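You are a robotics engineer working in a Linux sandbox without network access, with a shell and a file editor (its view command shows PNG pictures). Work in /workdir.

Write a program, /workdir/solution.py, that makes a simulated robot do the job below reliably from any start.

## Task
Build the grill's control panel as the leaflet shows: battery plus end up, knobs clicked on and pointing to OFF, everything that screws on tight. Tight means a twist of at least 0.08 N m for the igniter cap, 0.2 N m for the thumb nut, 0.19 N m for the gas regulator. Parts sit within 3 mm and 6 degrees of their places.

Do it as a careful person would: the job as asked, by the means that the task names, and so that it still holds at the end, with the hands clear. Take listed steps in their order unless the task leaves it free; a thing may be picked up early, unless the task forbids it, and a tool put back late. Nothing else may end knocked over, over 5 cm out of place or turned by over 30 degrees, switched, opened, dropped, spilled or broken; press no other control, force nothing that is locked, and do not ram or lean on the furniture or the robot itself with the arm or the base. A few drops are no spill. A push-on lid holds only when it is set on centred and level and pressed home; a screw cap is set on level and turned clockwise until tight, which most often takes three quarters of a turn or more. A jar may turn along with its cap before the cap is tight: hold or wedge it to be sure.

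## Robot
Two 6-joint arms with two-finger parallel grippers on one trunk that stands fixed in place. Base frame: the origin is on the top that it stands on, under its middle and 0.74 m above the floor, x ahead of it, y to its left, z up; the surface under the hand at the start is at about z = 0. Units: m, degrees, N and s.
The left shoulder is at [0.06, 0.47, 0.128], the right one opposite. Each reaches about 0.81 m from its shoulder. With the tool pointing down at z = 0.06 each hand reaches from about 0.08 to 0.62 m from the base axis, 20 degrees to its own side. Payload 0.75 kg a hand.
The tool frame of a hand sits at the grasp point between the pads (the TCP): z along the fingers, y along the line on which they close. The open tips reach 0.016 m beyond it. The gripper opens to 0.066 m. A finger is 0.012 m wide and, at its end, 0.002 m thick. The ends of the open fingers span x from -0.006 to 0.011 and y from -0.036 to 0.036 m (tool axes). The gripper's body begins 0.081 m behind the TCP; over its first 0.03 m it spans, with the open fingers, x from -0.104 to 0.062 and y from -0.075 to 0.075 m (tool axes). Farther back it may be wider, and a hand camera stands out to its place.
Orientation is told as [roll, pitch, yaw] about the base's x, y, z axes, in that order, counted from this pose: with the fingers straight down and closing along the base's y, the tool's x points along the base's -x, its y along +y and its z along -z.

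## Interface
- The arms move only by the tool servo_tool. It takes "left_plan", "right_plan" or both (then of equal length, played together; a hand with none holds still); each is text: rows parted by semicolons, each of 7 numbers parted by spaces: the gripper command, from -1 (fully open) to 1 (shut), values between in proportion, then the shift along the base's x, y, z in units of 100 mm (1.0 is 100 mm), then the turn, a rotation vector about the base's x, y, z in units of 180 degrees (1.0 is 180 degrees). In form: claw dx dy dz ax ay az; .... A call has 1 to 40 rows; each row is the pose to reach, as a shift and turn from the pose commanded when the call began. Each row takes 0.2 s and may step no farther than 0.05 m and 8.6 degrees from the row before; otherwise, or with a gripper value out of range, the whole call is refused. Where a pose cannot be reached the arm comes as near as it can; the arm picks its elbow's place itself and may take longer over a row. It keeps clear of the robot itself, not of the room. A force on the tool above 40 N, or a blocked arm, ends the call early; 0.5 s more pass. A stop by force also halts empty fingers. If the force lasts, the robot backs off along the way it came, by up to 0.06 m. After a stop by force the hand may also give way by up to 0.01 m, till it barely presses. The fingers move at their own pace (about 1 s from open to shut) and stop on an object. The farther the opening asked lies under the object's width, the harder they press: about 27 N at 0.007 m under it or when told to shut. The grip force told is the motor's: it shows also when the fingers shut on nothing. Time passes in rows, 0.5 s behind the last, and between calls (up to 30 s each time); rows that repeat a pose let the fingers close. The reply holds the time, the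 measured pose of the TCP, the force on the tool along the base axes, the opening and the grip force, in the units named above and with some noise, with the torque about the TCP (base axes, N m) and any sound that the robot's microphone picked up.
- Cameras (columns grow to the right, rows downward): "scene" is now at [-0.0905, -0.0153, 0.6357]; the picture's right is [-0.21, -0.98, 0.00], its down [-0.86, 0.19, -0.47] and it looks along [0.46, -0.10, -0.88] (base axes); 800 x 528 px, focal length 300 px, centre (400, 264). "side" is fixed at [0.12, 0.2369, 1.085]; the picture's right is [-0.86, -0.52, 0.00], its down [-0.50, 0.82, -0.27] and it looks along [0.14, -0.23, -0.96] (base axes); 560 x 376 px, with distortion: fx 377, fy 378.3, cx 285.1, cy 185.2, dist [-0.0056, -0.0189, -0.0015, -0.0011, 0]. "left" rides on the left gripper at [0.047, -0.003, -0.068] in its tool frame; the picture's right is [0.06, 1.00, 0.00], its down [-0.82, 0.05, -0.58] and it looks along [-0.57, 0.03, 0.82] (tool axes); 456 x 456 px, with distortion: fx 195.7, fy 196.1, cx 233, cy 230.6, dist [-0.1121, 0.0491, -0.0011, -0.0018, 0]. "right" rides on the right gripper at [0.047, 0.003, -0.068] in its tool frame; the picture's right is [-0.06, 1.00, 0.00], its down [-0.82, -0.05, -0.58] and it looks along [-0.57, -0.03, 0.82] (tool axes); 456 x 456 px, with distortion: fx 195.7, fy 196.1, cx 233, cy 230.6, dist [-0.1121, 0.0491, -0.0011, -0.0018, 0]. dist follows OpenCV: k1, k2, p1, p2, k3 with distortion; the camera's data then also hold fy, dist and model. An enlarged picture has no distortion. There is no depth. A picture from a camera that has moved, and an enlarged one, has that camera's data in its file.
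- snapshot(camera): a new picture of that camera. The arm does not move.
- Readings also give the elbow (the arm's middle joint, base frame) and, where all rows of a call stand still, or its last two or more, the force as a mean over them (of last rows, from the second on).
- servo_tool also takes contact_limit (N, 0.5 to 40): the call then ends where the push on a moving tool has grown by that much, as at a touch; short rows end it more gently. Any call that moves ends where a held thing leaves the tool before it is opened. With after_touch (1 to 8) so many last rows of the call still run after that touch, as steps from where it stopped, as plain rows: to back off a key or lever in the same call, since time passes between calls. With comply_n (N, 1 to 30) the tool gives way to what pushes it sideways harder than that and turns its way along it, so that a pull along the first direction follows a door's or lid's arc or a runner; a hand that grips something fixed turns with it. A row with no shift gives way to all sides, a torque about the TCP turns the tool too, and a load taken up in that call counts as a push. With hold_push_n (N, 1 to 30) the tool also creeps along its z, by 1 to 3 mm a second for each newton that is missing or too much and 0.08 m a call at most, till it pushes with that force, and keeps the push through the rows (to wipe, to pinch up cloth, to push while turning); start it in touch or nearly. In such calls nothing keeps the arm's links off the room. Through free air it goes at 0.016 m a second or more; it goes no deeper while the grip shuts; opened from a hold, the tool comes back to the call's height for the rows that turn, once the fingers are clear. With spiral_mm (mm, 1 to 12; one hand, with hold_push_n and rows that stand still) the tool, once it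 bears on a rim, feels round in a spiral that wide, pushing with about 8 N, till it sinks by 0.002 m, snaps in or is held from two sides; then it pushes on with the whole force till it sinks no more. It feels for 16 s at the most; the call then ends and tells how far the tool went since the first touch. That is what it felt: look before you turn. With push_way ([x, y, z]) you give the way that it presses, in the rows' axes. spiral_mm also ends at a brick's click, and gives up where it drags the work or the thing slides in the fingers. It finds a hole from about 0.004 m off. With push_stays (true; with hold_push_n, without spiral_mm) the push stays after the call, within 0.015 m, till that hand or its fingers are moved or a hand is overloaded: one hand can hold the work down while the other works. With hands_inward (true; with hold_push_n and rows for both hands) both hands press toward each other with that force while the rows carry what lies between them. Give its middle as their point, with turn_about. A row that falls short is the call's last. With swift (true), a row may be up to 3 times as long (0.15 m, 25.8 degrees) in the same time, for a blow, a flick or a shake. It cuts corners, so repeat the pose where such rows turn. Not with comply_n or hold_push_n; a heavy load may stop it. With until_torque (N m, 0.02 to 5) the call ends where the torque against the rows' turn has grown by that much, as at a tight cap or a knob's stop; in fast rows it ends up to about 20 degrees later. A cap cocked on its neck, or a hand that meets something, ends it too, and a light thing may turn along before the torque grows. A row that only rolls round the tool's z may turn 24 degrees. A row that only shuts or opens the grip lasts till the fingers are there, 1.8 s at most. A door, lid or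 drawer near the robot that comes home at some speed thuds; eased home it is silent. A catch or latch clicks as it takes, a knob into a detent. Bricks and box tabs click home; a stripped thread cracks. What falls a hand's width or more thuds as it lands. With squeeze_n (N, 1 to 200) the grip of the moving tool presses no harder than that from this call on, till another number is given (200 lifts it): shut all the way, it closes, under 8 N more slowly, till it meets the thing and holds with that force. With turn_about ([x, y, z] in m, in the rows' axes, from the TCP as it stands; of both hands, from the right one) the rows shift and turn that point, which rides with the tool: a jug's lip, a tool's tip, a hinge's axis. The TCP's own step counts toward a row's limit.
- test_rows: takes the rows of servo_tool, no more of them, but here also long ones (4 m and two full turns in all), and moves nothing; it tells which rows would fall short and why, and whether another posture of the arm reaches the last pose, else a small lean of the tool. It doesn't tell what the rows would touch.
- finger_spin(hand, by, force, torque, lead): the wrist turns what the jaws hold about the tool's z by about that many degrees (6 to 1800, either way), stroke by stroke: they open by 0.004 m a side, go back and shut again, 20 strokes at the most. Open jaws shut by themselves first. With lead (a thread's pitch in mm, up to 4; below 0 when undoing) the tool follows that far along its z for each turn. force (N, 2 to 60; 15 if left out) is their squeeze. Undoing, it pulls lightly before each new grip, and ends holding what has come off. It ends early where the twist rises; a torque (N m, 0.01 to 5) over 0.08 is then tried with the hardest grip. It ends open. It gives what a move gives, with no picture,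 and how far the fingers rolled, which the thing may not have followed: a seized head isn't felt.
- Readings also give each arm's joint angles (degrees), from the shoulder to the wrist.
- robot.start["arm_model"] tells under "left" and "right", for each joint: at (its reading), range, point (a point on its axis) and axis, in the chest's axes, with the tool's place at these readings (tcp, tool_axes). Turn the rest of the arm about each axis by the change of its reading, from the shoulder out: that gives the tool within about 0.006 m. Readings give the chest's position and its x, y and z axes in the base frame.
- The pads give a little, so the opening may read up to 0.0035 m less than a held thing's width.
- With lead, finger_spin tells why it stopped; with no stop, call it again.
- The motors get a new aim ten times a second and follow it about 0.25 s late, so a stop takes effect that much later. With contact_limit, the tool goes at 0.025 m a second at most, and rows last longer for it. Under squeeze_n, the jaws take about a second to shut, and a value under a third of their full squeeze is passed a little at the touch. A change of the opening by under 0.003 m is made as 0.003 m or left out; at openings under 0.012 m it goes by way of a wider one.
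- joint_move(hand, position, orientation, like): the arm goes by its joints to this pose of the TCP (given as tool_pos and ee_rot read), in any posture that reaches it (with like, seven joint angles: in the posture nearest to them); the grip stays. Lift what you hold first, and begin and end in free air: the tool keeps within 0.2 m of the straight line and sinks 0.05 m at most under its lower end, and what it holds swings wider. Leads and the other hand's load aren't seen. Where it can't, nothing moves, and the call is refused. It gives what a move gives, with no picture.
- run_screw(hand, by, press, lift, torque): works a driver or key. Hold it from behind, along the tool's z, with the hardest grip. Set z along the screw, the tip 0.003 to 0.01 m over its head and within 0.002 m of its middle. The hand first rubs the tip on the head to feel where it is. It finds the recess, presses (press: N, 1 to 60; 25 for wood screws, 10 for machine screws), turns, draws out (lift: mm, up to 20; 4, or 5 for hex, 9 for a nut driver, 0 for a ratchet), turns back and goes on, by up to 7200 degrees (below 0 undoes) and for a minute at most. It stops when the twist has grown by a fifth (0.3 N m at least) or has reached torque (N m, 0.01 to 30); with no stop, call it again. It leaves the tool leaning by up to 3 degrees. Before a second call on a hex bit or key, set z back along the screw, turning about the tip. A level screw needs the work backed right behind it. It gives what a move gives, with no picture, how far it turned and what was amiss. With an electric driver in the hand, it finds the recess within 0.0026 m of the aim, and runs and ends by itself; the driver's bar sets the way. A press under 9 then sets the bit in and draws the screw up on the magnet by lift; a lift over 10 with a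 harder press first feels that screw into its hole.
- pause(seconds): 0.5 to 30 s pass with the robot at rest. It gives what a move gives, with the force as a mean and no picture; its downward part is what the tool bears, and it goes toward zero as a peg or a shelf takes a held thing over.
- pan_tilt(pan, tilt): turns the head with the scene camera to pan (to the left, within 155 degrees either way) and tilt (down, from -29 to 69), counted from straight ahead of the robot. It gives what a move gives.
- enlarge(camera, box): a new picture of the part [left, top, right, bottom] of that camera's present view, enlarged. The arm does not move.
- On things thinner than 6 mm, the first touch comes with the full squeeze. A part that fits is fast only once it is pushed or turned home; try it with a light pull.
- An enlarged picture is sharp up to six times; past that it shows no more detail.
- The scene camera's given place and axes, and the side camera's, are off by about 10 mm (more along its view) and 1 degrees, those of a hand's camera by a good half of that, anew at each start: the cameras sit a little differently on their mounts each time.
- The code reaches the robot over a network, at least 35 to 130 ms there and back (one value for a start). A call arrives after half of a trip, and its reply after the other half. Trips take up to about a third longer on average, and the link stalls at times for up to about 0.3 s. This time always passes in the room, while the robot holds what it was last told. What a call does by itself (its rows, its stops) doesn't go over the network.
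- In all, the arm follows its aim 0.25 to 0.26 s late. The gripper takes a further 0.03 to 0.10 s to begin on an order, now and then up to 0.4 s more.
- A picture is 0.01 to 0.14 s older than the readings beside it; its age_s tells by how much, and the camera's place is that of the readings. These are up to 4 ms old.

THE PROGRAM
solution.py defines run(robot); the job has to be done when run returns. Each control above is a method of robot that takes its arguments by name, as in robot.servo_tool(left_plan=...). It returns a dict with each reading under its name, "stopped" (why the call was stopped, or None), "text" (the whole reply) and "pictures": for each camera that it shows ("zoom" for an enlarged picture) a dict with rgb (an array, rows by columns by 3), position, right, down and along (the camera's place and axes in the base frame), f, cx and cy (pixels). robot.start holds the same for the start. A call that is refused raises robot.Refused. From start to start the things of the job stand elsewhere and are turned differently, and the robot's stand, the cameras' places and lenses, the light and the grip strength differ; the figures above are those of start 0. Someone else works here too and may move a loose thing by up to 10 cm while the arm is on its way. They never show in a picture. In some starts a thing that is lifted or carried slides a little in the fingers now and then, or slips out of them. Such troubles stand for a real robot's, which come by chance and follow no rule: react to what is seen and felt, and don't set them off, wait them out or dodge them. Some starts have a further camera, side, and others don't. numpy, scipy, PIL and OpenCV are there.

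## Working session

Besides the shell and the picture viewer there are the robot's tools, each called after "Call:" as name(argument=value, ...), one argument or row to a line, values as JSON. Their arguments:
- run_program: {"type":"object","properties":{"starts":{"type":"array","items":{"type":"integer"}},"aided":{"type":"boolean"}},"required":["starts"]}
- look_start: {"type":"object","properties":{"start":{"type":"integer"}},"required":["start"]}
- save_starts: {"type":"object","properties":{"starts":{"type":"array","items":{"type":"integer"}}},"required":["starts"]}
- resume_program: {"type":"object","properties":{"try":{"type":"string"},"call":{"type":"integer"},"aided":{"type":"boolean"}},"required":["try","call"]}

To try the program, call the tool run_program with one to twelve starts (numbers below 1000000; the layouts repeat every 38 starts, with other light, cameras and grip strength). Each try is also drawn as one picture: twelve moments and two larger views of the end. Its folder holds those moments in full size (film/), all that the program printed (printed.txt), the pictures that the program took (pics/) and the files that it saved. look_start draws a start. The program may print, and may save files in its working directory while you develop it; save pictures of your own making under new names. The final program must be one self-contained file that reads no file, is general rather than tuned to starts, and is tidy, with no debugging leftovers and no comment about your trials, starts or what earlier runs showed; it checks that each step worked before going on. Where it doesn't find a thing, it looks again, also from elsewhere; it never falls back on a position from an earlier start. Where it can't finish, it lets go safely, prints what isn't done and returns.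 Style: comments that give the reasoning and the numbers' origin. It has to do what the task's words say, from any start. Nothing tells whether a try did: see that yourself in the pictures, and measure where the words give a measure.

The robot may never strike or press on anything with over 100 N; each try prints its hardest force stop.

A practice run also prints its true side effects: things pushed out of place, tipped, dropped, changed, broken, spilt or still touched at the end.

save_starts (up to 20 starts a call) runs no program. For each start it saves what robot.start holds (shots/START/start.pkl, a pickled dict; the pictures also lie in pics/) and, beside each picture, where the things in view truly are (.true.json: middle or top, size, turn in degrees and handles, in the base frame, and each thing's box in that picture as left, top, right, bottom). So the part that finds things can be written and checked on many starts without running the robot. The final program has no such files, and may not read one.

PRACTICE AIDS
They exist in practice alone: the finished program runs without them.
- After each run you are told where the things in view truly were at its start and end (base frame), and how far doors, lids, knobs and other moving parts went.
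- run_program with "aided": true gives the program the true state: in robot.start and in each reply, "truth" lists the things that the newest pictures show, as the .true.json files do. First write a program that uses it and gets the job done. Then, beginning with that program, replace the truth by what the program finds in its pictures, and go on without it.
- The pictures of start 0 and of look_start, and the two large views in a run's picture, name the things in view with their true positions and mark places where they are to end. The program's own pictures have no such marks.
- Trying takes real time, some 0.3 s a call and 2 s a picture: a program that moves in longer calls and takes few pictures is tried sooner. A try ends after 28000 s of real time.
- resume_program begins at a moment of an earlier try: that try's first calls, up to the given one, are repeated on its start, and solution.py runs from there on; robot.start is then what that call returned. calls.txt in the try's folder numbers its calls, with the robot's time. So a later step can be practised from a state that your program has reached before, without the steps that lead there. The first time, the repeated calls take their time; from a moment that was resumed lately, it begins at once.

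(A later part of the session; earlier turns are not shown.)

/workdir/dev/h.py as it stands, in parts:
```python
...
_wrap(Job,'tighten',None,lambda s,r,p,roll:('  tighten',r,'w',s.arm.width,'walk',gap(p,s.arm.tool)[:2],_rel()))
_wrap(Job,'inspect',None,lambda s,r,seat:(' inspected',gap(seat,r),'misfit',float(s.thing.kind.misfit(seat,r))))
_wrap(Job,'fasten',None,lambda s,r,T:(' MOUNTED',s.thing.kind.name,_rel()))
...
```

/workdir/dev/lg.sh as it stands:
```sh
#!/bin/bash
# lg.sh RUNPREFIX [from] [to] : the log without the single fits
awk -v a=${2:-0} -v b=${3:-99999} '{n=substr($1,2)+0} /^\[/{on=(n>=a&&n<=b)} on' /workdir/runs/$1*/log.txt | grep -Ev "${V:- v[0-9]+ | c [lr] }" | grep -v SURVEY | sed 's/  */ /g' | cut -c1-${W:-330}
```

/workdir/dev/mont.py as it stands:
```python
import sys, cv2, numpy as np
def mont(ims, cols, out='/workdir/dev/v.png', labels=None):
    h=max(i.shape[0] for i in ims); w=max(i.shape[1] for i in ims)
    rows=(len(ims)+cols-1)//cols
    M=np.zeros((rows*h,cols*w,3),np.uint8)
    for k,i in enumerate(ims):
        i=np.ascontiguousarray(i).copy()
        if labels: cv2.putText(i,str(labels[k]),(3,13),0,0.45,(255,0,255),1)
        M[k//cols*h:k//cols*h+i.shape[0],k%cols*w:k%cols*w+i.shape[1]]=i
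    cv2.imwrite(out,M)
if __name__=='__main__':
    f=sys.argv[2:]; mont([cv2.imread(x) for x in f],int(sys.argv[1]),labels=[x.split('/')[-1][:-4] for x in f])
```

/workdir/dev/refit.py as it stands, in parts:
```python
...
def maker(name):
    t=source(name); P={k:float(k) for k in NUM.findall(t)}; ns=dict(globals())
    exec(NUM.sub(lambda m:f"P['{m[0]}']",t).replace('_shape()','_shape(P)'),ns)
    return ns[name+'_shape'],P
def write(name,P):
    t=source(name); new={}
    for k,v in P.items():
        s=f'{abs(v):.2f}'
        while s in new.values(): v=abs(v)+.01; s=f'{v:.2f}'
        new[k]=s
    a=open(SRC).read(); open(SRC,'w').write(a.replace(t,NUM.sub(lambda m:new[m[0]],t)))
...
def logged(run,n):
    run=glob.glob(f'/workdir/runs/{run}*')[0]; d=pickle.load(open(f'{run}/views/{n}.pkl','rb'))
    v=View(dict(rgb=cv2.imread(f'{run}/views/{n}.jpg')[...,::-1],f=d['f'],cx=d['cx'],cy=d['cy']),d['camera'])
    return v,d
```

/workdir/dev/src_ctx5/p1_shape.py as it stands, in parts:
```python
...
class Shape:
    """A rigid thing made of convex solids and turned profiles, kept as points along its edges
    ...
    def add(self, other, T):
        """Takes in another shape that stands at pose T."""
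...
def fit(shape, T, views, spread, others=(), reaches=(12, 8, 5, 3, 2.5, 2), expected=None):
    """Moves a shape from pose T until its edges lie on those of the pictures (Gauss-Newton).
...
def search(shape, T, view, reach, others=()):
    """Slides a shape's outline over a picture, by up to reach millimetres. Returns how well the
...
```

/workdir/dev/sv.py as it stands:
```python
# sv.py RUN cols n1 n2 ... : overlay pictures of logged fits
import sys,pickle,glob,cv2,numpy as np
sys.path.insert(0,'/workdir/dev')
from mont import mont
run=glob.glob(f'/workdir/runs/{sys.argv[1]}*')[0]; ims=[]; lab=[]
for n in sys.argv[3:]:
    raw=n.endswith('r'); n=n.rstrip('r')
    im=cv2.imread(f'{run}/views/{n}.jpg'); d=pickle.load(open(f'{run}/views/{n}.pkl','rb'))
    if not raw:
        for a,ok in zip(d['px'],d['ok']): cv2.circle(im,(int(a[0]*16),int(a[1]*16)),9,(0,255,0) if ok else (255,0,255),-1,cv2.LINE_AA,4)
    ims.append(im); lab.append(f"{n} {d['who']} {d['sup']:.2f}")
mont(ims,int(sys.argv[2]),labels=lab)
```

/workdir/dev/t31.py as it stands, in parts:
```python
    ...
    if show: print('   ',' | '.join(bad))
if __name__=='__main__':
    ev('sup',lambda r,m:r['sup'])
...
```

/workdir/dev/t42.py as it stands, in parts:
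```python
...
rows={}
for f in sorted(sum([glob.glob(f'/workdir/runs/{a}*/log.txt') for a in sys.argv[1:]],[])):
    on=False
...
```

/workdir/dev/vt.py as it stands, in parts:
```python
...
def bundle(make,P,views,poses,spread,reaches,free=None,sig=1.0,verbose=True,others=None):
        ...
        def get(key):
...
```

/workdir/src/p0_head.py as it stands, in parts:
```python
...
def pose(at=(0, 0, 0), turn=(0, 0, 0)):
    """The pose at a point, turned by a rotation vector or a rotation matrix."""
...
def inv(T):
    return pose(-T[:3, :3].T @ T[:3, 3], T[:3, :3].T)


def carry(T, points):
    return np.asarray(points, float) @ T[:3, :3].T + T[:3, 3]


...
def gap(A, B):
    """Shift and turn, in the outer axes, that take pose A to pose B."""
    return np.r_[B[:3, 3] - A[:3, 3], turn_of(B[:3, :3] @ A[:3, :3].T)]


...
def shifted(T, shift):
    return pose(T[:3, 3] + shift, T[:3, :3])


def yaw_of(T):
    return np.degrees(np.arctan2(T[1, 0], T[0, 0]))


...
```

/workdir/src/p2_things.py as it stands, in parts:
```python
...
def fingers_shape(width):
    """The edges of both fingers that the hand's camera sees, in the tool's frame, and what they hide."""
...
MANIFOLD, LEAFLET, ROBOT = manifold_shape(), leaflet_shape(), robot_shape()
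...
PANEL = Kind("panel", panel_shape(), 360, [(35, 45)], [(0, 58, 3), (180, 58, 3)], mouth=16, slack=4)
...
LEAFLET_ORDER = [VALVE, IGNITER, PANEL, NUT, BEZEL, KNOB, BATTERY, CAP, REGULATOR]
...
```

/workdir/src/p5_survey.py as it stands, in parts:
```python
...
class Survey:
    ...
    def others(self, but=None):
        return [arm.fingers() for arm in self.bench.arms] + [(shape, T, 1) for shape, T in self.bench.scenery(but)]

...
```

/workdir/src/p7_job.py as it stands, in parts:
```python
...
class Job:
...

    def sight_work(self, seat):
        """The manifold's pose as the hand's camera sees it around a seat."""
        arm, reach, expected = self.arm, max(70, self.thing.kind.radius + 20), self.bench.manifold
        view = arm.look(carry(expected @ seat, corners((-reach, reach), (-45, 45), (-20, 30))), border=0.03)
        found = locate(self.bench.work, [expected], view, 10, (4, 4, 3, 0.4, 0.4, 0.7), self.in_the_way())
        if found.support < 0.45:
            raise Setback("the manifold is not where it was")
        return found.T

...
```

View /workdir/dev/v.png

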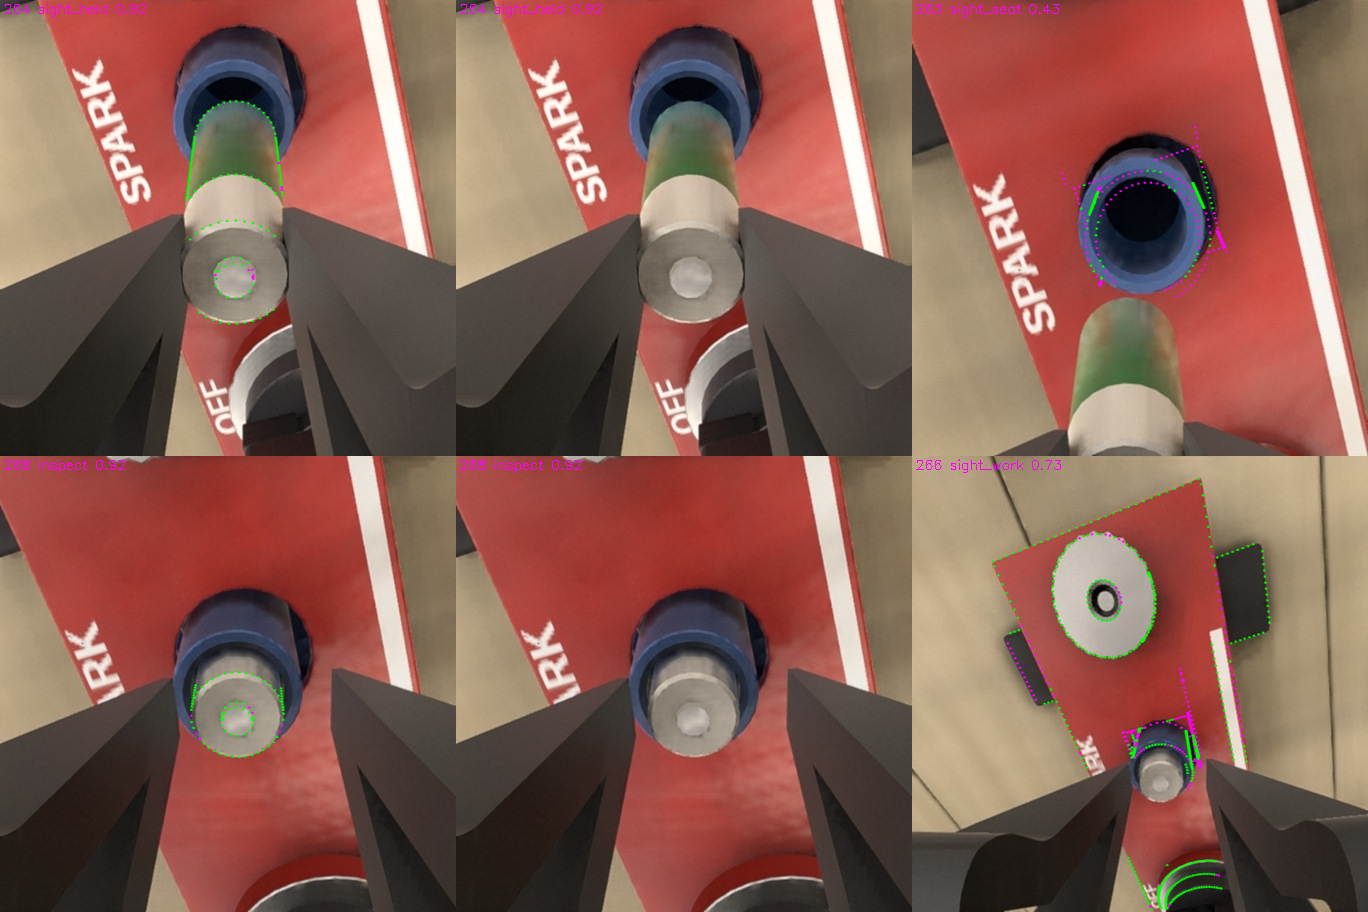

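```bash
cd /workdir && python3 - <<'EOF'
import json,glob,collections
d=collections.defaultdict(list)
for f in glob.glob('shots/*/pics/*scene*.true.json'):
    t=json.load(open(f)); t=t if isinstance(t,list) else t.get('things',t)
    for x in t: d[x['name']].append(x)
for k,v in d.items(): print(k,{str(x.get('size')) for x in v} if len({str(x.get('size')) for x in v})<4 else len(v), {a:b for a,b in v[0].items() if a not in('name','size')})
EOF
cat dev/refit.py | head -60; ls dev
```

```text
gas manifold {'[0.4, 0.11, 0.071]'} {'centre': [0.356, 0.017, 0.036], 'yaw': -92.0, 'tilt': 0, 'foot_top_z': [0.0, 0.071], 'box': [332, 251, 516, 312]}
gas valve {'[0.024, 0.036, 0.062]'} {'centre': [0.462, 0.356, 0.031], 'yaw': -64.0, 'tilt': 0, 'foot_top_z': [0.0, 0.062], 'box': [284, 218, 297, 240]}
knob bezel {'[0.043, 0.043, 0.014]'} {'centre': [0.195, 0.364, 0.007], 'yaw': -90.0, 'tilt': 0, 'foot_top_z': [0.0, 0.014], 'box': [235, 318, 259, 339]}
spark igniter {'[0.032, 0.026, 0.052]'} {'centre': [0.367, 0.265, 0.026], 'yaw': 153.0, 'tilt': 0, 'foot_top_z': [0.0, 0.052], 'box': [306, 250, 325, 274]}
igniter battery {'[0.014, 0.014, 0.05]'} {'centre': [0.287, -0.251, 0.025], 'yaw': 104.0, 'tilt': 0, 'foot_top_z': [0.0, 0.051], 'box': [546, 305, 561, 322]}
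front panel {'[0.324, 0.058, 0.014]'} {'centre': [0.519, -0.158, 0.007], 'yaw': -87.0, 'tilt': 0, 'foot_top_z': [0.0, 0.014], 'box': [432, 219, 567, 244]}
burner knob {'[0.034, 0.034, 0.026]'} {'centre': [0.096, -0.24, 0.013], 'yaw': 3.0, 'tilt': 0, 'foot_top_z': [0.0, 0.026], 'box': [548, 405, 574, 427]}
thumb nut {'[0.025, 0.025, 0.015]'} {'centre': [0.451, -0.125, 0.008], 'yaw': -169.0, 'tilt': 0, 'foot_top_z': [0.0, 0.015], 'box': [480, 245, 491, 256]}
igniter cap {'[0.029, 0.029, 0.029]'} {'centre': [0.228, -0.267, 0.015], 'yaw': 134.0, 'tilt': 0, 'foot_top_z': [0.0, 0.029], 'box': [554, 335, 574, 354]}
# refit the two-decimal literals of a shape function in src/p2_things.py
exec(open('/workdir/dev/vt.py').read())
SRC='/workdir/src/p2_things.py'; NUM=re.compile(r'(?<![\w.])\d+\.\d\d+(?![\d])')
def source(name):
    t=open(SRC).read(); i=t.index(f'def {name}_shape'); j=t.find('\n\n\n',i); return t[i:j if j>0 else None]
def maker(name):
    t=source(name); P={k:float(k) for k in NUM.findall(t)}; ns=dict(globals())
    exec(NUM.sub(lambda m:f"P['{m[0]}']",t).replace('_shape()','_shape(P)'),ns)
    return ns[name+'_shape'],P
def write(name,P):
    t=source(name); new={}
    for k,v in P.items():
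        s=f'{abs(v):.2f}'
        while s in new.values(): v=abs(v)+.01; s=f'{v:.2f}'
        new[k]=s
    a=open(SRC).read(); open(SRC,'w').write(a.replace(t,NUM.sub(lambda m:new[m[0]],t)))
class Fake:
    def __init__(s,st): s.start=pickle.load(open(f'/workdir/shots/{st}/start.pkl','rb'))
def logged(run,n):
    run=glob.glob(f'/workdir/runs/{run}*')[0]; d=pickle.load(open(f'{run}/views/{n}.pkl','rb'))
    v=View(dict(rgb=cv2.imread(f'{run}/views/{n}.jpg')[...,::-1],f=d['f'],cx=d['cx'],cy=d['cy']),d['camera'])
    return v,d
P.pkl
P_bezel.pkl
P_cap.pkl
P_knob.pkl
P_nut.pkl
P_regulator.pkl
__pycache__
allparts.py
build.py
cal.pkl
cfg.json
e1.py
e2.py
e3.py
e4.py
e5.py
e_base.py
e_base2.py
e_cal.py
e_fric.py
e_lag.py
e_map.py
e_mess.py
e_nut.py
e_piv.py
e_survey.py
e_wr.py
ed.py
fallen.pkl
fing.pkl
geo_cal.py
geo_cal2.py
geo_fing.py
geo_fing2.py
geo_man.py
geo_man2.py
geo_parts.py
geo_roll.py
h.py
ins.py
lay.py
lg.sh
lib0.py
m0.png
m12.png
m16.png
m4.png
m8.png
man.pkl
mont.py
o0.txt
o1.txt
p.out
p2_backup.py
p2_backup2.py
parts.pkl
plot.py
rec0.pkl
rec1.pkl
refit.py
roll.pkl
showd.py
src_ctx5
sv.py
t1.py
t10.py
t11.py
t12.py
t13.py
t14.py
t15.py
t16.py
t17.py
t18.py
t19.py
t2.py
t20.py
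t21.py
t21b.py
t21c.py
t22.py
t23.py
t24.py
t25.py
t26.py
t27.py
t28.py
t29.py
t3.py
t30.py
t31.py
t32.py
t33.py
t34.py
t35.py
t36.py
t37.py
t4.py
t40.py
t41.py
t42.py
t43.py
t5.py
t6.py
t7.py
t8.py
t9.py
v.png
v2.png
vt.py
zoomfits.pkl
```

```bash
cd /workdir && cat dev/vt.py dev/t10.py; cat dev/ed.py; ls runs | grep -E "^03[3-7]" | tr '\n' ' '
```

```text
# dev helpers: load the source parts into one namespace
import glob, pickle, sys, time, re
sys.path.insert(0,'/workdir/dev')
from mont import mont
for _f in sorted(glob.glob('/workdir/src/p*.py')):
    exec(compile(open(_f).read(),_f,'exec'))
np.set_printoptions(precision=2,suppress=True,linewidth=170)
def campose(p):
    R=np.array([p['right'],p['down'],p['along']],float).T; u,_,v=np.linalg.svd(R)
    return pose(np.array(p['position'])*1000,u@v)
def draw(view,items,others=(),scale=1,img=None):
    im=cv2.resize(view.rgb[...,::-1],None,fx=scale,fy=scale,interpolation=cv2.INTER_CUBIC) if img is None else img
    im=np.ascontiguousarray(im)
    for shape,T in items:
        p,t,_=view.outline(shape,T,others)
        if not len(p): continue
        px,n=view.across(T,p,t); off,cl=view.find_edges(px,n,2)
        for a,o,c in zip(px,off,cl):
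            a=(a+.5)*scale-.5
            cv2.circle(im,(int(a[0]*16),int(a[1]*16)),14,(0,255,0) if abs(o)<1.6 and c>.25 else (255,0,255),-1,cv2.LINE_AA,4)
    return im
def bundle(make,P,views,poses,spread,reaches,free=None,sig=1.0,verbose=True,others=None):
    names=list(free or P); P=dict(P); P0=dict(P); poses=list(poses); exp=list(poses); K=len(names)
    for reach in reaches:
        cache={}
        def get(key):
            if key not in cache:
                mk=(lambda Q:make(Q)) if key is None else (lambda Q:make(Q,key))
                S=mk(P); Sd=[]
                for n in names:
                    for e in (0.004,-0.004):
                        s=mk({**P,n:P[n]+e})
                        if len(s.edges)==len(S.edges) and len(s.walls)==len(S.walls): break
                    else: s=S; print('bad',n)
                    Sd.append((s,e))
                cache[key]=S,Sd
            return cache[key]
        blocks=[]
        for i,(vs,T) in enumerate(zip(views,poses)):
            for v in vs:
                S,Sd=get(getattr(v,'key',None))
                p,t,idx=v.outline(S,T,others[i] if others else ())
                if len(p)<5: continue
                px,nr=v.across(T,p,t); off,cl=v.find_edges(px,nr,reach)
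                w=carry(T,p); q=carry(inv(v.camera),w)
                pull=np.c_[nr,-(nr*q[:,:2]).sum(1)/q[:,2]]*v.f/q[:,2:]@v.camera[:3,:3].T
                eye=carry(inv(T),v.camera[:3,3])
                Jp=np.array([(np.clip((s.outline(eye)[0][idx]-p)/e,-5,5)@T[:3,:3].T*pull).sum(1) for s,e in Sd]).T.reshape(len(p),K)
                blocks.append((i,np.c_[Jp,pull,np.radians(np.cross(w-T[:3,3],pull))],off,cl))
        N=K+6*len(poses); step=np.zeros(N)
        pri=np.r_[np.full(K,1/sig**2),np.tile(1/np.square(np.array(spread,float)),len(poses))]
        drift=np.r_[[P[n]-P0[n] for n in names],np.concatenate([gap(a,b) for a,b in zip(exp,poses)])]
        for scale in np.geomspace(reach,max(reach/4,.8),5):
            H=np.diag(pri); g=-pri*drift; sup=[]
            for i,J,off,cl in blocks:
                ix=np.r_[np.arange(K),K+6*i+np.arange(6)]; r=off-J@step[ix]
                w=cl/(1+(r/scale)**2)**2/4
                H[np.ix_(ix,ix)]+=J.T@(J*w[:,None]); g[ix]+=J.T@(w*off); sup.append(np.mean(np.minimum(2*cl,1)*(abs(r)<1.6)))
            step=np.linalg.solve(H,g)
        for k,n in enumerate(names): P[n]+=step[k]
        poses=[moved(T,step[K+6*i:K+6*i+6]) for i,T in enumerate(poses)]
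    sd=np.sqrt(np.diag(np.linalg.inv(H)))[:K]
    if verbose: print(', '.join(f"{n}={P[n]:.2f}"+(f"(±{s:.1f})" if s>.15 else '') for n,s in zip(names,sd))); print('support',np.round(sup,2))
    return P,poses
exec(open('/workdir/dev/refit.py').read())
D=pickle.load(open('/workdir/dev/cal.pkl','rb')); mk,P=maker('manifold'); views=[];poses=[]
for (st,s),(N,obs,M) in D.items():
    a=Arm(Fake(st),s)
    for p,Y_,sup,info,T in sorted(obs,key=lambda o:-o[2])[:5]:
        v=View(p['view'],a.place(p['read'])@N); views.append([v])
        # same picture for a 0.9 % larger thing
        T=pose(v.camera[:3,3]+1.0088*(T[:3,3]-v.camera[:3,3]),T[:3,:3])@pose((-2.35,0,0)); poses.append(T)
oth=[[(fingers_shape(66),v[0].camera@inv(N),2)] for v in views]
P,poses=bundle(mk,P,views,poses,[20,20,20,5,5,5],(5,4,3,2,2),sig=.5,others=oth)

pickle.dump(P,open('/workdir/dev/P.pkl','wb'))
def sub(path,a,b,n=1):
    path='/workdir/src/'+path if '/' not in path else path
    s=open(path).read(); assert s.count(a)>=1,(path,a); open(path,'w').write(s.replace(a,b,n))
def between(path,a,b,new):
    path='/workdir/src/'+path if '/' not in path else path
    s=open(path).read(); i=s.index(a); j=s.index(b,i) if b else len(s); open(path,'w').write(s[:i]+new+s[j:])
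033_start0 034_start1 034_start2 034_start3 034_start4 034_start5 034_start6 034_start7 034_start8 035_start10 035_start11 035_start13 035_start14 035_start17 035_start9 036_start9 037_start10 037_start11 037_start12 037_start2 037_start4 037_start6 037_start8 037_start9 
```

```bash
cd /workdir && cat > dev/t44.py <<'EOF'
# scale of each part's model, from the views of it in its seat
exec(open('/workdir/dev/refit.py').read())
KINDS={k.name:k for k in LEAFLET_ORDER}
def pairs(run):
    L=[re.sub(' +',' ',l.strip()) for l in open(run+'/log.txt')]; out=[]; w=None
    for i,l in enumerate(L):
        m=re.search(r' v(\d+) (sight_work|inspect) ',l)
        if m and m[2]=='sight_work': w=int(m[1]); ins=[]
        elif m: ins.append(int(m[1]))
        if ' inspected ' in l and i+1<len(L):
            t=[x for x in L[i+1:i+3] if 'MOUNTED' in x or 'SETBACK' in x]
            if t: out.append((w,ins[0],t[0]))
    return out
def level(kind,T):
    seat=min(kind.seats,key=lambda s:abs(s[0,3]-T[0,3]))
    return pose((*np.clip(T[:2,3],seat[:2,3]-1,seat[:2,3]+1),seat[2,3]),Z*yaw_of(T))
if __name__=='__main__':
  res=collections.defaultdict(list)
  for run in sorted(sum([glob.glob(f'/workdir/runs/{a}*') for a in sys.argv[1:]],[])):
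    name=run.split('/')[-1]
    for w,i,t in pairs(run):
        vw,dw=logged(name,w); vi,di=logged(name,i); kind=KINDS[di['kind']]
        seat=inv(dw['T'])@di['guess']
        if 'TRUE' in t and (abs(float(t.split('foot ')[1].split()[0])-seat[2,3])>1 or t.split()[-1]!='0'): continue
        mounted=[(KINDS[n],level(KINDS[n],T)) for n,T in dw['mounted']]
        ref=Shape().add(MANIFOLD,pose()); hide=[(fingers_shape(round(dw['width'])),dw['tool'],1.5),(kind.shape,di['T'],2)]
        for k,T in mounted:
            if k is PANEL: ref.add(k.shape,T)
            else: hide.append((k.shape,dw['T']@T,1.5))
        W=fit(ref,dw['T'],[vw],(5,5,5,.4,.4,.7),hide,expected=dw['guess'])
        oth=[hide[0],(ref,W.T,.5)]+hide[2:]
        f=max((fit(kind.shape,shifted(di['guess'],Z*u),[vi],(4,4,4,.3,.3,4),oth) for u in(0,3,5)),key=lambda f:f.support)
        cam=carry(inv(W.T),vi.camera[:3,3]); p=(inv(W.T)@f.T)[:3,3]; s=(cam[2]-seat[2,3])/(cam[2]-p[2])
        if f.support>.6 and W.support>.5: res[kind.name].append((s,p[2]-seat[2,3],*(cam+s*(p-cam)-seat[:3,3])[:2],gap(dw['guess'],W.T)[2],gap(dw['T'],W.T)[2],f.support,W.support,cam[2]-seat[2,3]))
  np.set_printoptions(precision=3)
  print('scale, dz, x, y, workz-guess, workz-old, sup, wsup, height')
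  for k,v in res.items(): v=np.array(v); print(k,len(v),'\n  med',np.median(v,0),'\n  sd ',v.std(0))
EOF
OMP_NUM_THREADS=1 python3 dev/t44.py 034 035 037
```

```text
scale, dz, x, y, workz-guess, workz-old, sup, wsup, height
valve 26 
  med [  1.015   2.352   0.315   0.162   0.182   0.053   0.903   0.799 160.522] 
  sd  [0.006 0.992 0.602 0.511 0.413 0.649 0.053 0.031 9.027]
igniter 8 
  med [  1.019   2.939  -0.134   0.45   -0.25   -0.055   0.835   0.843 144.757] 
  sd  [ 0.003  0.546  0.857  0.436  0.579  0.439  0.033  0.042 10.986]
panel 6 
  med [  1.005   0.574   0.505   0.017   0.056   0.54    0.977   0.913 118.077] 
  sd  [0.006 0.668 0.923 0.331 0.636 0.382 0.017 0.04  6.747]
thumb nut 12 
  med [  1.011   1.244   0.103  -0.064   0.828   0.667   0.848   0.909 107.886] 
  sd  [0.006 0.627 0.418 0.585 0.648 0.375 0.03  0.031 6.848]
bezel 17 
  med [  1.007   0.777   0.538  -0.111   0.416   1.615   0.968   0.832 113.309] 
  sd  [0.004 0.442 0.746 0.573 0.524 0.684 0.034 0.062 8.225]
knob 18 
  med [  1.012   1.216  -0.233   0.195  -0.132   0.939   0.894   0.934 104.786] 
  sd  [0.006 0.591 0.63  0.533 0.378 0.987 0.044 0.028 9.651]
battery 14 
  med [  1.017   2.488  -0.245   0.338   1.132   2.03    0.938   0.728 150.918] 
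  sd  [0.007 1.001 0.904 0.481 0.844 0.741 0.042 0.044 7.358]
igniter cap 6 
  med [  0.983  -1.945   0.778  -1.062   1.069   1.687   0.87    0.903 121.746] 
  sd  [0.003 0.394 0.64  0.566 0.553 0.69  0.026 0.03  7.868]
regulator 6 
  med [  0.997  -0.381  -0.015  -0.164   0.588   0.823   0.944   0.88  149.509] 
  sd  [0.003 0.416 0.187 0.193 0.656 0.513 0.013 0.05  6.055]
```

```bash
cd /workdir && cp src/p2_things.py dev/p2_backup3.py && sed -i 's/np.tile(1\/np.square(np.array(spread,float)),len(poses))/np.broadcast_to(1\/np.square(np.array(spread,float)),(len(poses),6)).ravel()/' dev/vt.py && cat > dev/t45.py <<'EOF'
# refit the parts' literals, anchored by the views of them in their seats
__name__='lib'; exec(open('/workdir/dev/t44.py').read())
want=sys.argv[1]; FN={'valve':'valve','igniter':'igniter','thumb nut':'nut','bezel':'bezel','knob':'knob','battery':'battery','igniter cap':'cap','regulator':'regulator'}
rng=np.random.default_rng(0)
for kname in [k for k in FN if want in('all',FN[k])]:
  kind=KINDS[kname]; views=[];poses=[];spread=[];others=[]; free=[]
  for run in sorted(sum([glob.glob(f'/workdir/runs/{a}*') for a in('034','035','037')],[])):
    name=run.split('/')[-1]
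    for w,i,t in pairs(run):
        di=pickle.load(open(f'{run}/views/{i}.pkl','rb'))
        if di['kind']!=kname: continue
        vw,dw=logged(name,w); vi,di=logged(name,i); seat=inv(dw['T'])@di['guess']
        if 'TRUE' in t and (abs(float(t.split('foot ')[1].split()[0])-seat[2,3])>1 or t.split()[-1]!='0'): continue
        mounted=[(KINDS[n],level(KINDS[n],T)) for n,T in dw['mounted']]
        ref=Shape().add(MANIFOLD,pose()); hide=[(fingers_shape(round(dw['width'])),dw['tool'],1.5),(kind.shape,di['T'],2)]
        for k,T in mounted:
            if k is PANEL: ref.add(k.shape,T)
            else: hide.append((k.shape,dw['T']@T,1.5))
        W=fit(ref,dw['T'],[vw],(5,5,5,.4,.4,.7),hide,expected=dw['guess'])
        oth=[hide[0],(ref,W.T,.5)]+hide[2:]
        f=max((fit(kind.shape,shifted(di['guess'],Z*u),[vi],(4,4,4,.3,.3,4),oth) for u in(0,3,5)),key=lambda f:f.support)
        cam=carry(inv(W.T),vi.camera[:3,3]); P_=inv(W.T)@f.T; p=P_[:3,3]; s=(cam[2]-seat[2,3])/(cam[2]-p[2])
        if f.support>.6 and W.support>.5: views.append([vi]); poses.append(W.T@pose(cam+s*(p-cam),P_[:3,:3])); spread.append((2,2,.05,.3,.3,4)); others.append(oth); free.append(s)
  s=np.median(free); n0=len(views); cand=[]
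  for f in glob.glob('/workdir/runs/03[457]*/views/*.pkl'):
    d=pickle.load(open(f,'rb'))
    if d['kind']==kname and d['who'] in('sight','sight_held') and d['sup']>.75: cand.append(f)
  for f in rng.choice(cand,min(len(cand),40),replace=False):
    v,d=logged(f.split('/')[3],f.split('/')[-1][:-4]); c=v.camera[:3,3]
    views.append([v]); poses.append(pose(c+s*(d['T'][:3,3]-c),d['T'][:3,:3])); spread.append((4,4,4,1,1,4))
    others.append([(fingers_shape(round(d['width'])),pose() if d['who']=='sight_held' else d['tool'],2)])
  mk,P=maker(FN[kname]); P={k:v*s for k,v in P.items()}
  print(kname,n0,len(views),round(s,3))
  P,poses=bundle(mk,P,views,poses,spread,(5,4,3,2,2),sig=.3,others=others)
  pickle.dump(P,open(f'/workdir/dev/Q_{FN[kname]}.pkl','wb'))
EOF
time OMP_NUM_THREADS=1 python3 dev/t45.py all 2>&1 | grep -v "^ [0-9. ]*\]*$"
```

```text
valve 26 66 1.015
11.57=11.79, 10.51=10.98, 25.68=25.42, 6.88=7.04, 29.84=29.82, 3.39=3.46, 60.30=60.49, 2.05=2.17, 4.39=4.39, 20.93=21.46, 1.88=1.96, 24.78=25.15, 7.53=7.37
support [0.89 0.86 0.91 0.93 0.9  0.95 0.92 0.93 0.92 0.79 0.91 0.9  0.93 0.84 0.93 0.93 0.94 0.9  0.92 0.75 0.87 0.91 0.95 0.9  0.89 0.9  0.96 0.91 0.95 0.95 0.87 0.8  0.89
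igniter 8 48 1.019
12.74=12.97, 9.99=9.45, 8.96=9.17, 25.28=26.28, 10.28=10.53, 51.35=52.29, 8.56=8.84, 7.75=7.90(±0.3), 49.61=50.56(±0.3)
support [0.78 0.9  0.88 0.86 0.82 0.85 0.83 0.81 0.94 0.86 0.84 0.85 0.78 0.88 0.76 0.83 0.76 0.83 0.8  0.84 0.78 0.85 0.83 0.96 0.85 0.83 0.96 0.83 0.88 0.8  0.96 0.8  0.87
thumb nut 12 52 1.011
3.42=3.46(±0.3), 0.55=0.56(±0.3), 3.37=3.41(±0.3), 6.61=6.69(±0.3), 4.61=4.59(±0.2), 12.26=12.36, 14.44=14.71(±0.2), 4.09=4.15, 3.41=3.45(±0.3), 13.81=13.97(±0.3)
support [0.83 0.85 0.84 0.85 0.86 0.63 0.85 0.81 0.7  0.78 0.84 0.9  0.87 0.74 0.7  0.89 0.86 0.78 0.81 0.75 0.78 0.85 0.83 0.93 0.85 0.84 0.84 0.75 0.86 0.79 0.84 0.91 0.86
bezel 17 57 1.007
5.32=5.36(±0.3), 1.30=1.31(±0.3), 5.14=5.17(±0.3), 9.97=10.04(±0.3), 5.66=5.69(±0.2), 21.16=21.27, 13.63=13.91(±0.2), 5.58=5.90, 5.31=5.35(±0.3), 12.61=12.69(±0.3)
support [0.96 0.98 0.98 1.   1.   0.98 0.97 0.99 0.99 0.99 0.98 0.92 0.95 0.98 0.98 0.98 0.99 0.96 1.   0.92 0.96 1.   0.97 0.96 0.96 0.89 0.97 0.91 0.85 0.99 0.94 0.99 0.96
knob 18 58 1.012
3.50=3.54(±0.3), 1.00=1.01(±0.3), 4.80=4.86(±0.3), 16.83=17.03, 7.81=7.84, 7.09=7.09, 16.53=16.71, 25.90=26.40, 2.77=2.73, 1.72=1.73, 1.86=1.97, 15.51=15.76
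support [0.9  0.98 0.87 0.86 0.88 0.89 0.91 0.87 0.96 0.95 0.82 0.87 0.86 0.92 0.88 0.94 0.93 0.72 0.98 0.96 0.93 0.92 0.95 0.9  0.94 0.91 0.97 0.88 0.97 0.82 0.93 0.95 0.88
battery 14 54 1.017
6.86=7.01, 33.24=33.49, 48.14=48.36, 2.27=2.39
support [0.96 0.86 0.91 0.91 0.92 0.65 1.   0.91 0.96 0.89 0.92 0.93 0.9  0.98 0.92 0.93 0.9  0.85 0.58 0.9  0.79 0.79 0.92 0.62 0.88 0.94 0.94 0.9  0.64 0.9  0.9  0.78 0.76
igniter cap 6 46 0.983
10.20=10.03(±0.3), 1.50=1.47(±0.3), 10.80=10.62(±0.3), 14.47=14.20, 24.73=24.84, 9.03=8.86
support [0.88 0.89 0.84 0.85 0.85 0.91 0.83 0.82 0.83 0.78 0.96 0.78 0.83 0.84 0.74 0.92 0.82 0.85 0.82 0.82 0.82 0.82 0.82 0.83 0.83 0.77 0.78 0.84 0.81 0.8  0.78 0.82 0.81
regulator 6 46 0.997
6.50=6.48(±0.3), 1.50=1.50(±0.3), 7.20=7.18(±0.3), 12.01=11.98(±0.3), 14.80=14.76(±0.3), 23.10=23.08, 20.92=21.01(±0.2), 34.06=33.91(±0.2), 12.40=12.49, 41.04=41.08, 53.18=52.88, 9.30=9.28, 8.61=8.59(±0.3), 51.51=51.38(±0.3)
support [0.95 0.93 0.95 0.95 0.91 0.94 0.91 0.95 0.98 0.96 0.96 0.91 0.93 0.91 0.93 0.95 0.93 0.93 0.94 0.91 0.91 0.93 0.95 0.94 0.9  0.95 0.9  0.88 0.91 0.96 0.92 0.96 0.96
real	0m24.371s
user	0m22.231s
sys	0m1.320s
```

```bash
cd /workdir && python3 - <<'EOF'
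exec(open('/workdir/dev/refit.py').read())
for n in('valve','igniter','nut','bezel','knob','battery','cap','regulator'): write(n,pickle.load(open(f'/workdir/dev/Q_{n}.pkl','rb')))
EOF
sed -n 36,112p src/p2_things.py; V=" c [lr] " W=200 dev/lg.sh 037_start11 655 760; grep SURVEY runs/037_start11/log.txt | sed -n 2p
```

```text
def valve_shape():
    shape = Shape(1).box((-11.79, 11.79), (-10.98, 10.98), (0, 25.42), "brass", 3 / 4)
    shape.solid([(7.04 * np.sin(a), 7.04 * np.cos(a), z) for a in np.radians(np.arange(0, 360, 60))
                 for z in (25.42, 29.82)], "brass")
    shape.turned([(3.46, 29.82), (3.46, 60.49), (2.17, 62), (0, 62)], "brass")
    return shape.turned([(4.39, 10.98), (4.39, 21.46), (1.96, 25.15), (0, 25.15)], "brass", at=(0, 0, 7.37), axis=Y)


def igniter_shape():
    shape = Shape(1).box((-16, 16), (-12.97, 12.97), (0, 9.45), "blue", 3 / 4)
    for side in (-1, 1):
        shape.box((side * 9.17, side * 16), (-12.97, 12.97), (0, 26.28), "blue", 3 / 4)
    return shape.turned([(10.53, 9.45), (10.53, 52.29), (8.84, 52.29), (7.90, 50.56)], "blue")


def panel_shape():
    shape = Shape(2)
    holes = [(-145, 3.5), (-92, 11.5), (-30, 11.5), (32, 11.5), (98, 11.5), (145, 3.5)]
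    for x, radius in holes:
        around = np.linspace(0, 2 * np.pi, int(3 * radius))
        shape.line(np.c_[x + radius * np.cos(around), radius * np.sin(around), 14 + 0 * around], Z)
    ends = [-162] + [x + side * radius for x, radius in holes for side in (-1, 1)] + [162]
    for span in zip(ends[::2], ends[1::2]):
        shape.block(corners(span, (-13, 13), (11, 14)))
    for side in (-1, 1):
        shape.block(corners((-162, 162), (side * 13, side * 29), (11, 14)))
        shape.block(corners((-162, 162), (side * 27, side * 29), (0, 14)))
        shape.line([(-162, side * 28.4, 14), (162, side * 28.4, 14)], Z)
        shape.line([(-162, side * 29, 0), (162, side * 29, 0)], side * Y)
        shape.line([(side * 162, -29, 14), (side * 162, 29, 14)], Z)
        shape.stripe((-150, 150), (side * 16, side * 16), 14, "red", edges=False)
    shape.line([(-128, -23.9, 14), (128, -23.9, 14)], Z)
    return shape.stripe((-125, 125), (-27.5, -24), 14, "white", edges=False)


def nut_shape():
    profile = [(3.46, 0.56), (3.41, 0), (6.69, 0), (6.69, 4.59), (12.36, 4.59), (12.36, 14.71), (4.15, 14.71), (3.45, 13.97)]
    return Shape(1).turned(profile, "steel")


def bezel_shape():
    profile = [(5.36, 1.31), (5.17, 0), (10.04, 0), (10.04, 5.69), (21.27, 5.69), (21.27, 13.91), (5.90, 13.91), (5.35, 12.69)]
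    return Shape(1).turned(profile, "steel")


def knob_shape():
    shape = Shape(1).turned([(3.54, 1.01), (4.86, 0), (17.03, 0), (17.03, 7.84), (0, 7.84)], "black")
    shape.box((-7.09, 7.09), (-16.71, 16.71), (5, 26.40), "black", 2.73)
    return shape.stripe((-1.73, 1.73), (1.97, 15.76), 26.40, "white")


def battery_shape():
    return Shape(1).turned([(0, 0), (7.01, 0), (7.01, 33.49), (7.01, 48.36), (2.39, 48.36), (2.39, 50), (0, 50)],
                           ["green"] * 2 + ["white"] * 4)


def cap_shape():
    return Shape(1).turned([(10.03, 1.47), (10.62, 0), (14.20, 0), (14.20, 24.84), (8.86, 24.84), (8.86, 29), (0, 29)],
                           ["black"] * 4 + ["red"] * 2)


def regulator_shape():
    return Shape(1).turned([(6.48, 1.50), (7.18, 0), (11.98, 0), (11.98, 14.76), (23.08, 21.01), (23.08, 33.91), (12.49, 41.08),
                            (12.49, 52.88), (9.28, 52.88), (8.59, 51.38)],
                           ["brass"] * 3 + ["steel"] * 3 + ["brass"] * 3)


def stand_shape():
    shape = Shape(1).box((-20.01, 20.01), (-20.02, 20.02), (0, 4.01), "wood")
    return shape.turned([(11.01, 4.01), (11.01, 20.01), (8.01, 20.01), (7.51, 18.01)], "wood")


def leaflet_shape():
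    """The leaflet leans back by 30 degrees; its origin is the middle of its foot."""
    sheet = Shape(5).box((-210, 210), (0, 300), (-3, 0), "paper")
    for x in np.linspace(-201, 201, 5):
[656] v140 sight sup 0.95 225 moved [ 0.2 -0.1 -0.1 0.5 -0. 0.2]
[661] v141 sight_held sup 0.92 194 moved [-0.1 -0. -0.1 -0. -0. -0. ]
[661] v142 sight_held sup 0.92 194 moved [ 9.5 -0. 2.4 -0. 47.9 -0. ]
[661] held True [-0.2 -0. 1.1 -0. -0.1 0.3] w 40.7 true-est [-4.1 -3.7 -0.3] 0
[661] picked w 40.7 F 32.5 hold-nominal [-0.2 -0. 1.1 -0. -0.1 0.3]
[661] ALIGN [ 5. 0. 53.] q [-51. 22.3 88.7 -4.2 72.2 -49.6]
[662] ! servo_tool {} (left hand): the held thing left the tool; the commanded pose i {}
[662] SETBACK the left arm stopped: stopped in row 5 (left hand): the held thing left the tool; the commanded pose is now the measured one TRUE [278. -72. 7.] foot 0 yaw 2 tilt 180
[662] RECOVER
[664] v143 check_manifold sup 0.88 2915 moved [-1.4 1.3 -0.1 -0. -0.3 -0.2]
[700] riddles [[397.0, -599.0], [23.0, -608.0], [397.0, -599.0], [280.0, 171.0], [279.0, -19.0], [281.0, 214.0]] missing []
[702] PICK bezel left final True cost 13.03 w 42 [208. 188.6 0.9] tilt 0.47 q [ -62.3 5.9 125.4 0.6 49. -152.7]
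[705] v144 sight sup 0.92 229 moved [-1.5 -1.2 -0.8 -0. 0.3 0.2]
[708] v145 sight sup 0.95 229 moved [-0.1 -0.1 0.2 0.4 0.3 0. ]
[713] v146 sight_held sup 0.83 206 moved [-0.2 -0.1 -0.4 -0.1 -0.1 0. ]
[713] v147 sight_held sup 0.76 201 moved [ 7.4 0.1 2.9 0.1 45.2 0.1]
[713] held True [-0.7 -0.1 -0.1 -0.1 -0.1 0. ] w 41.8 true-est [ 2.7 -3.8 0.3] 1
[713] picked w 41.8 F 32.8 hold-nominal [-0.7 -0.1 -0.1 -0.1 -0.1 0. ]
[713] ALIGN [ 5. 0. 53.] q [-52.9 20.2 92.2 -0.2 67.5 -52.6]
[715] v148 sight_held sup 0.89 199 moved [ 0.1 -0. 0.1 0.3 0.1 -0. ]
[715] v149 sight_held sup 0.9 200 moved [ 8.7 -0. 1.6 0.2 48.4 0.1]
[715] held True [-0.6 -0.1 -0. 0.1 -0. 0. ] w 41.4 true-est [-4.8 -2.4 0.4] 2
[716] v150 sight_work sup 0.73 1507 moved [-1.9 0.5 -0.5 0.1 -0.2 0. ]
[718] v151 sight_held sup 0.91 200 moved [ 0. 0. -0. -0. -0. -0.]
[718] v152 sight_held sup 0.9 199 moved [ 8.8 -0. 1.4 -0. 48.8 -0. ]
[718] held True [-0.6 -0.1 -0.1 0.1 -0. 0. ] w 41.4 true-est [-5.1 -3. 0.1] 1
[720] hover [ 0.6 -0.1 34.4 -0.1 -0.3 0.2]
[720] aligned [ 0.6 -0.1 34.4 -0.1 -0.3 0.2] hold-nominal [-0.6 -0.1 -0.1 0.1 -0. 0. ] TRUE [ 5. 2. 94.] foot 87 yaw 156 tilt 1
[723] lowered 10.3 [-0.8 0.1 12.3 -0. 0.2 -0.1] F [-3.2 3.3 0.7]
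[724] hover [-0.1 -0.4 9.3 0.1 0.2 -0.1]
[726] lowered -1.81 [-0.4 -0.8 0.2 -0.1 0. -0.2] F [ 2.2 -3.1 12.3]
[730] v153 sight_work sup 0.73 963 moved [-2.8 0.3 -0.6 0.1 -0.3 -0.1]
[731] v154 inspect sup 0.95 172 moved [ 0.4 -0.3 1.2 0.3 -0.1 0.1]
[731] v155 inspect sup 0.96 172 moved [ 0.4 -0.4 -3.6 0.3 -0.1 0.1]
[731] v156 inspect sup 0.97 172 moved [ 0.3 -0.4 -8.5 0.3 0. 0.1]
[731] v157 inspect sup 0.95 172 moved [ 0.5 -0.2 -2.8 1. -0.4 0. ]
[731] v158 inspect sup 0.94 175 moved [ 0.3 -0.2 -8.5 1.1 0. 0. ]
[731] inspected [0.3 0.4 1.2 0.1 0.3 0.1] misfit 0.29
[731] MOUNTED bezel TRUE [ 5. 1. 60.] foot 53 yaw 155 tilt 0
[731] STATE 9 t None
[734] ! test_rows {} {'right hand would fall short': 'row 24, 25, 26, 27, 28, 29, 30 (row 24: the arm is stretched; short by 0.032 m and 306.0 degrees; another posture of the arm reaches the last pose
[736] ! test_rows {} {'right hand would fall short': 'row 23, 24, 25, 26, 27, 28, 29, 30 (row 23: the arm is stretched; short by 0.024 m and 264.0 degrees; another posture of the arm reaches the last 
[738] PICK bezel right final True cost 36.54 w 42 [ 245.2 -150.2 -0.5] tilt 0.04 q [ 52.5 11.4 119. 19.6 45.4 -80.8]
[741] v159 sight sup 0.79 236 moved [ 1.6 -3.4 -3.2 0.1 0.2 0. ]
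[744] v160 sight sup 0.87 236 moved [-0.2 0.5 -0.7 0.5 0.3 0. ]
[748] v161 sight_held sup 0.8 202 moved [-0.1 -0. -0.1 0.1 -0.1 -0. ]
[748] v162 sight_held sup 0.89 203 moved [11.4 -0. -1.9 0.1 49.6 0. ]
[748] held True [ 0.9 -0. -0.3 0. 1.8 -0.4] w 41.8 true-est [ 2.4 -2.7 -4.8] 179
[748] picked w 41.8 F 33.3 hold-nominal [ 0.9 -0. -0.3 0. 1.8 -0.4]
[748] ALIGN [67. 0. 53.] q [ 68.2 45.1 50.5 -13.9 74.6 56.5]
[750] v163 sight_held sup 0.86 202 moved [-0. -0.1 0.2 -0. -0.3 0. ]
[750] v164 sight_held sup 0.86 202 moved [10.3 -0.1 -1.1 -0.1 47.5 -0. ]
[750] held True [ 0.9 -0.1 -0.1 -0. 1.5 -0.4] w 41.8 true-est [-6.2 -3.8 -2.2] 178
[751] v165 sight_work sup 0.84 1781 moved [-3.9 1.3 -0.2 0.4 0.2 -0.1]
[753] v166 sight_held sup 0.85 203 moved [ 0. 0. -0. -0. 0. 0.]
[753] v167 sight_held sup 0.86 203 moved [10.5 -0. -1.3 -0.1 47.8 -0. ]
[753] held True [ 0.9 -0.1 -0.1 -0.1 1.5 -0.3] w 41.8 true-est [-6.6 -4.4 -2.1] 179
[756] hover [ 0.4 -0.5 30.6 -0.1 0.1 0. ]
[756] aligned [ 0.4 -0.5 30.6 -0.1 0.1 0. ] hold-nominal [ 0.9 -0.1 -0.1 -0.1 1.5 -0.3] TRUE [66. 1. 95.] foot 88 yaw -104 tilt 180
[758] lowered 12.17 [ 0.3 0. 14.2 0.1 0. -0.2] F [0.3 2.2 3.2]
[700] SURVEY [('knob', 256, -200, 0), ('igniter cap', 446, -306, 0), ('stand', 348, -127, 0), ('bezel', 245, -150, 0), ('battery', 217, 66, 0), ('knob', 489, -84, 0), ('knob', 424, -114, 0), ('regulator', 378, 400, 0), ('bezel', 208, 189, 0)] MISSING []
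```

```bash
cd /workdir && python3 dev/sv.py 037_start11 4 144r 145r 146r 154r 159r 160r 161r 172r; V=" c [lr] " W=200 dev/lg.sh 037_start11 758 770
```

```text
[758] lowered 12.17 [ 0.3 0. 14.2 0.1 0. -0.2] F [0.3 2.2 3.2]
[762] hover [ 0.3 0.2 10.4 0.3 -0.1 0.3]
[764] lowered -0.42 [-0.3 0.9 1.6 -0.1 -0. -0. ] F [ 0.3 0.6 -3.2]
[768] v168 sight_work sup 0.79 1039 moved [-2.8 1.2 -0.4 0.3 -0.2 -0.2]
[769] v169 inspect sup 0.92 228 moved [-0.2 1. 2.3 0.1 0. 0. ]
[769] v170 inspect sup 0.92 228 moved [-0.3 0.9 -2.6 0.1 0.1 0.1]
[769] v171 inspect sup 0.34 227 moved [-0.2 0.8 0.1 0. 0. 0. ]
[769] v172 inspect sup 0.93 228 moved [-0.3 1. -1.5 0.3 0.2 0. ]
[769] v173 inspect sup 0.53 223 moved [-0.2 0.6 -5.6 -2.7 10.4 0. ]
[769] inspected [-1. -0.2 2.3 -0. 0.1 0. ] misfit 0.09
[769] MOUNTED bezel TRUE [65. 0. 66.] foot 59 yaw -103 tilt 180
[769] STATE 10 t None
[770] ! test_rows {} {'right hand would fall short': 'row 26, 27, 28, 29, 30 (row 26: joint 6 at its end (1 is at the shoulder); short by 0.001 m and 39.0 degrees; another posture of the arm reaches t
```

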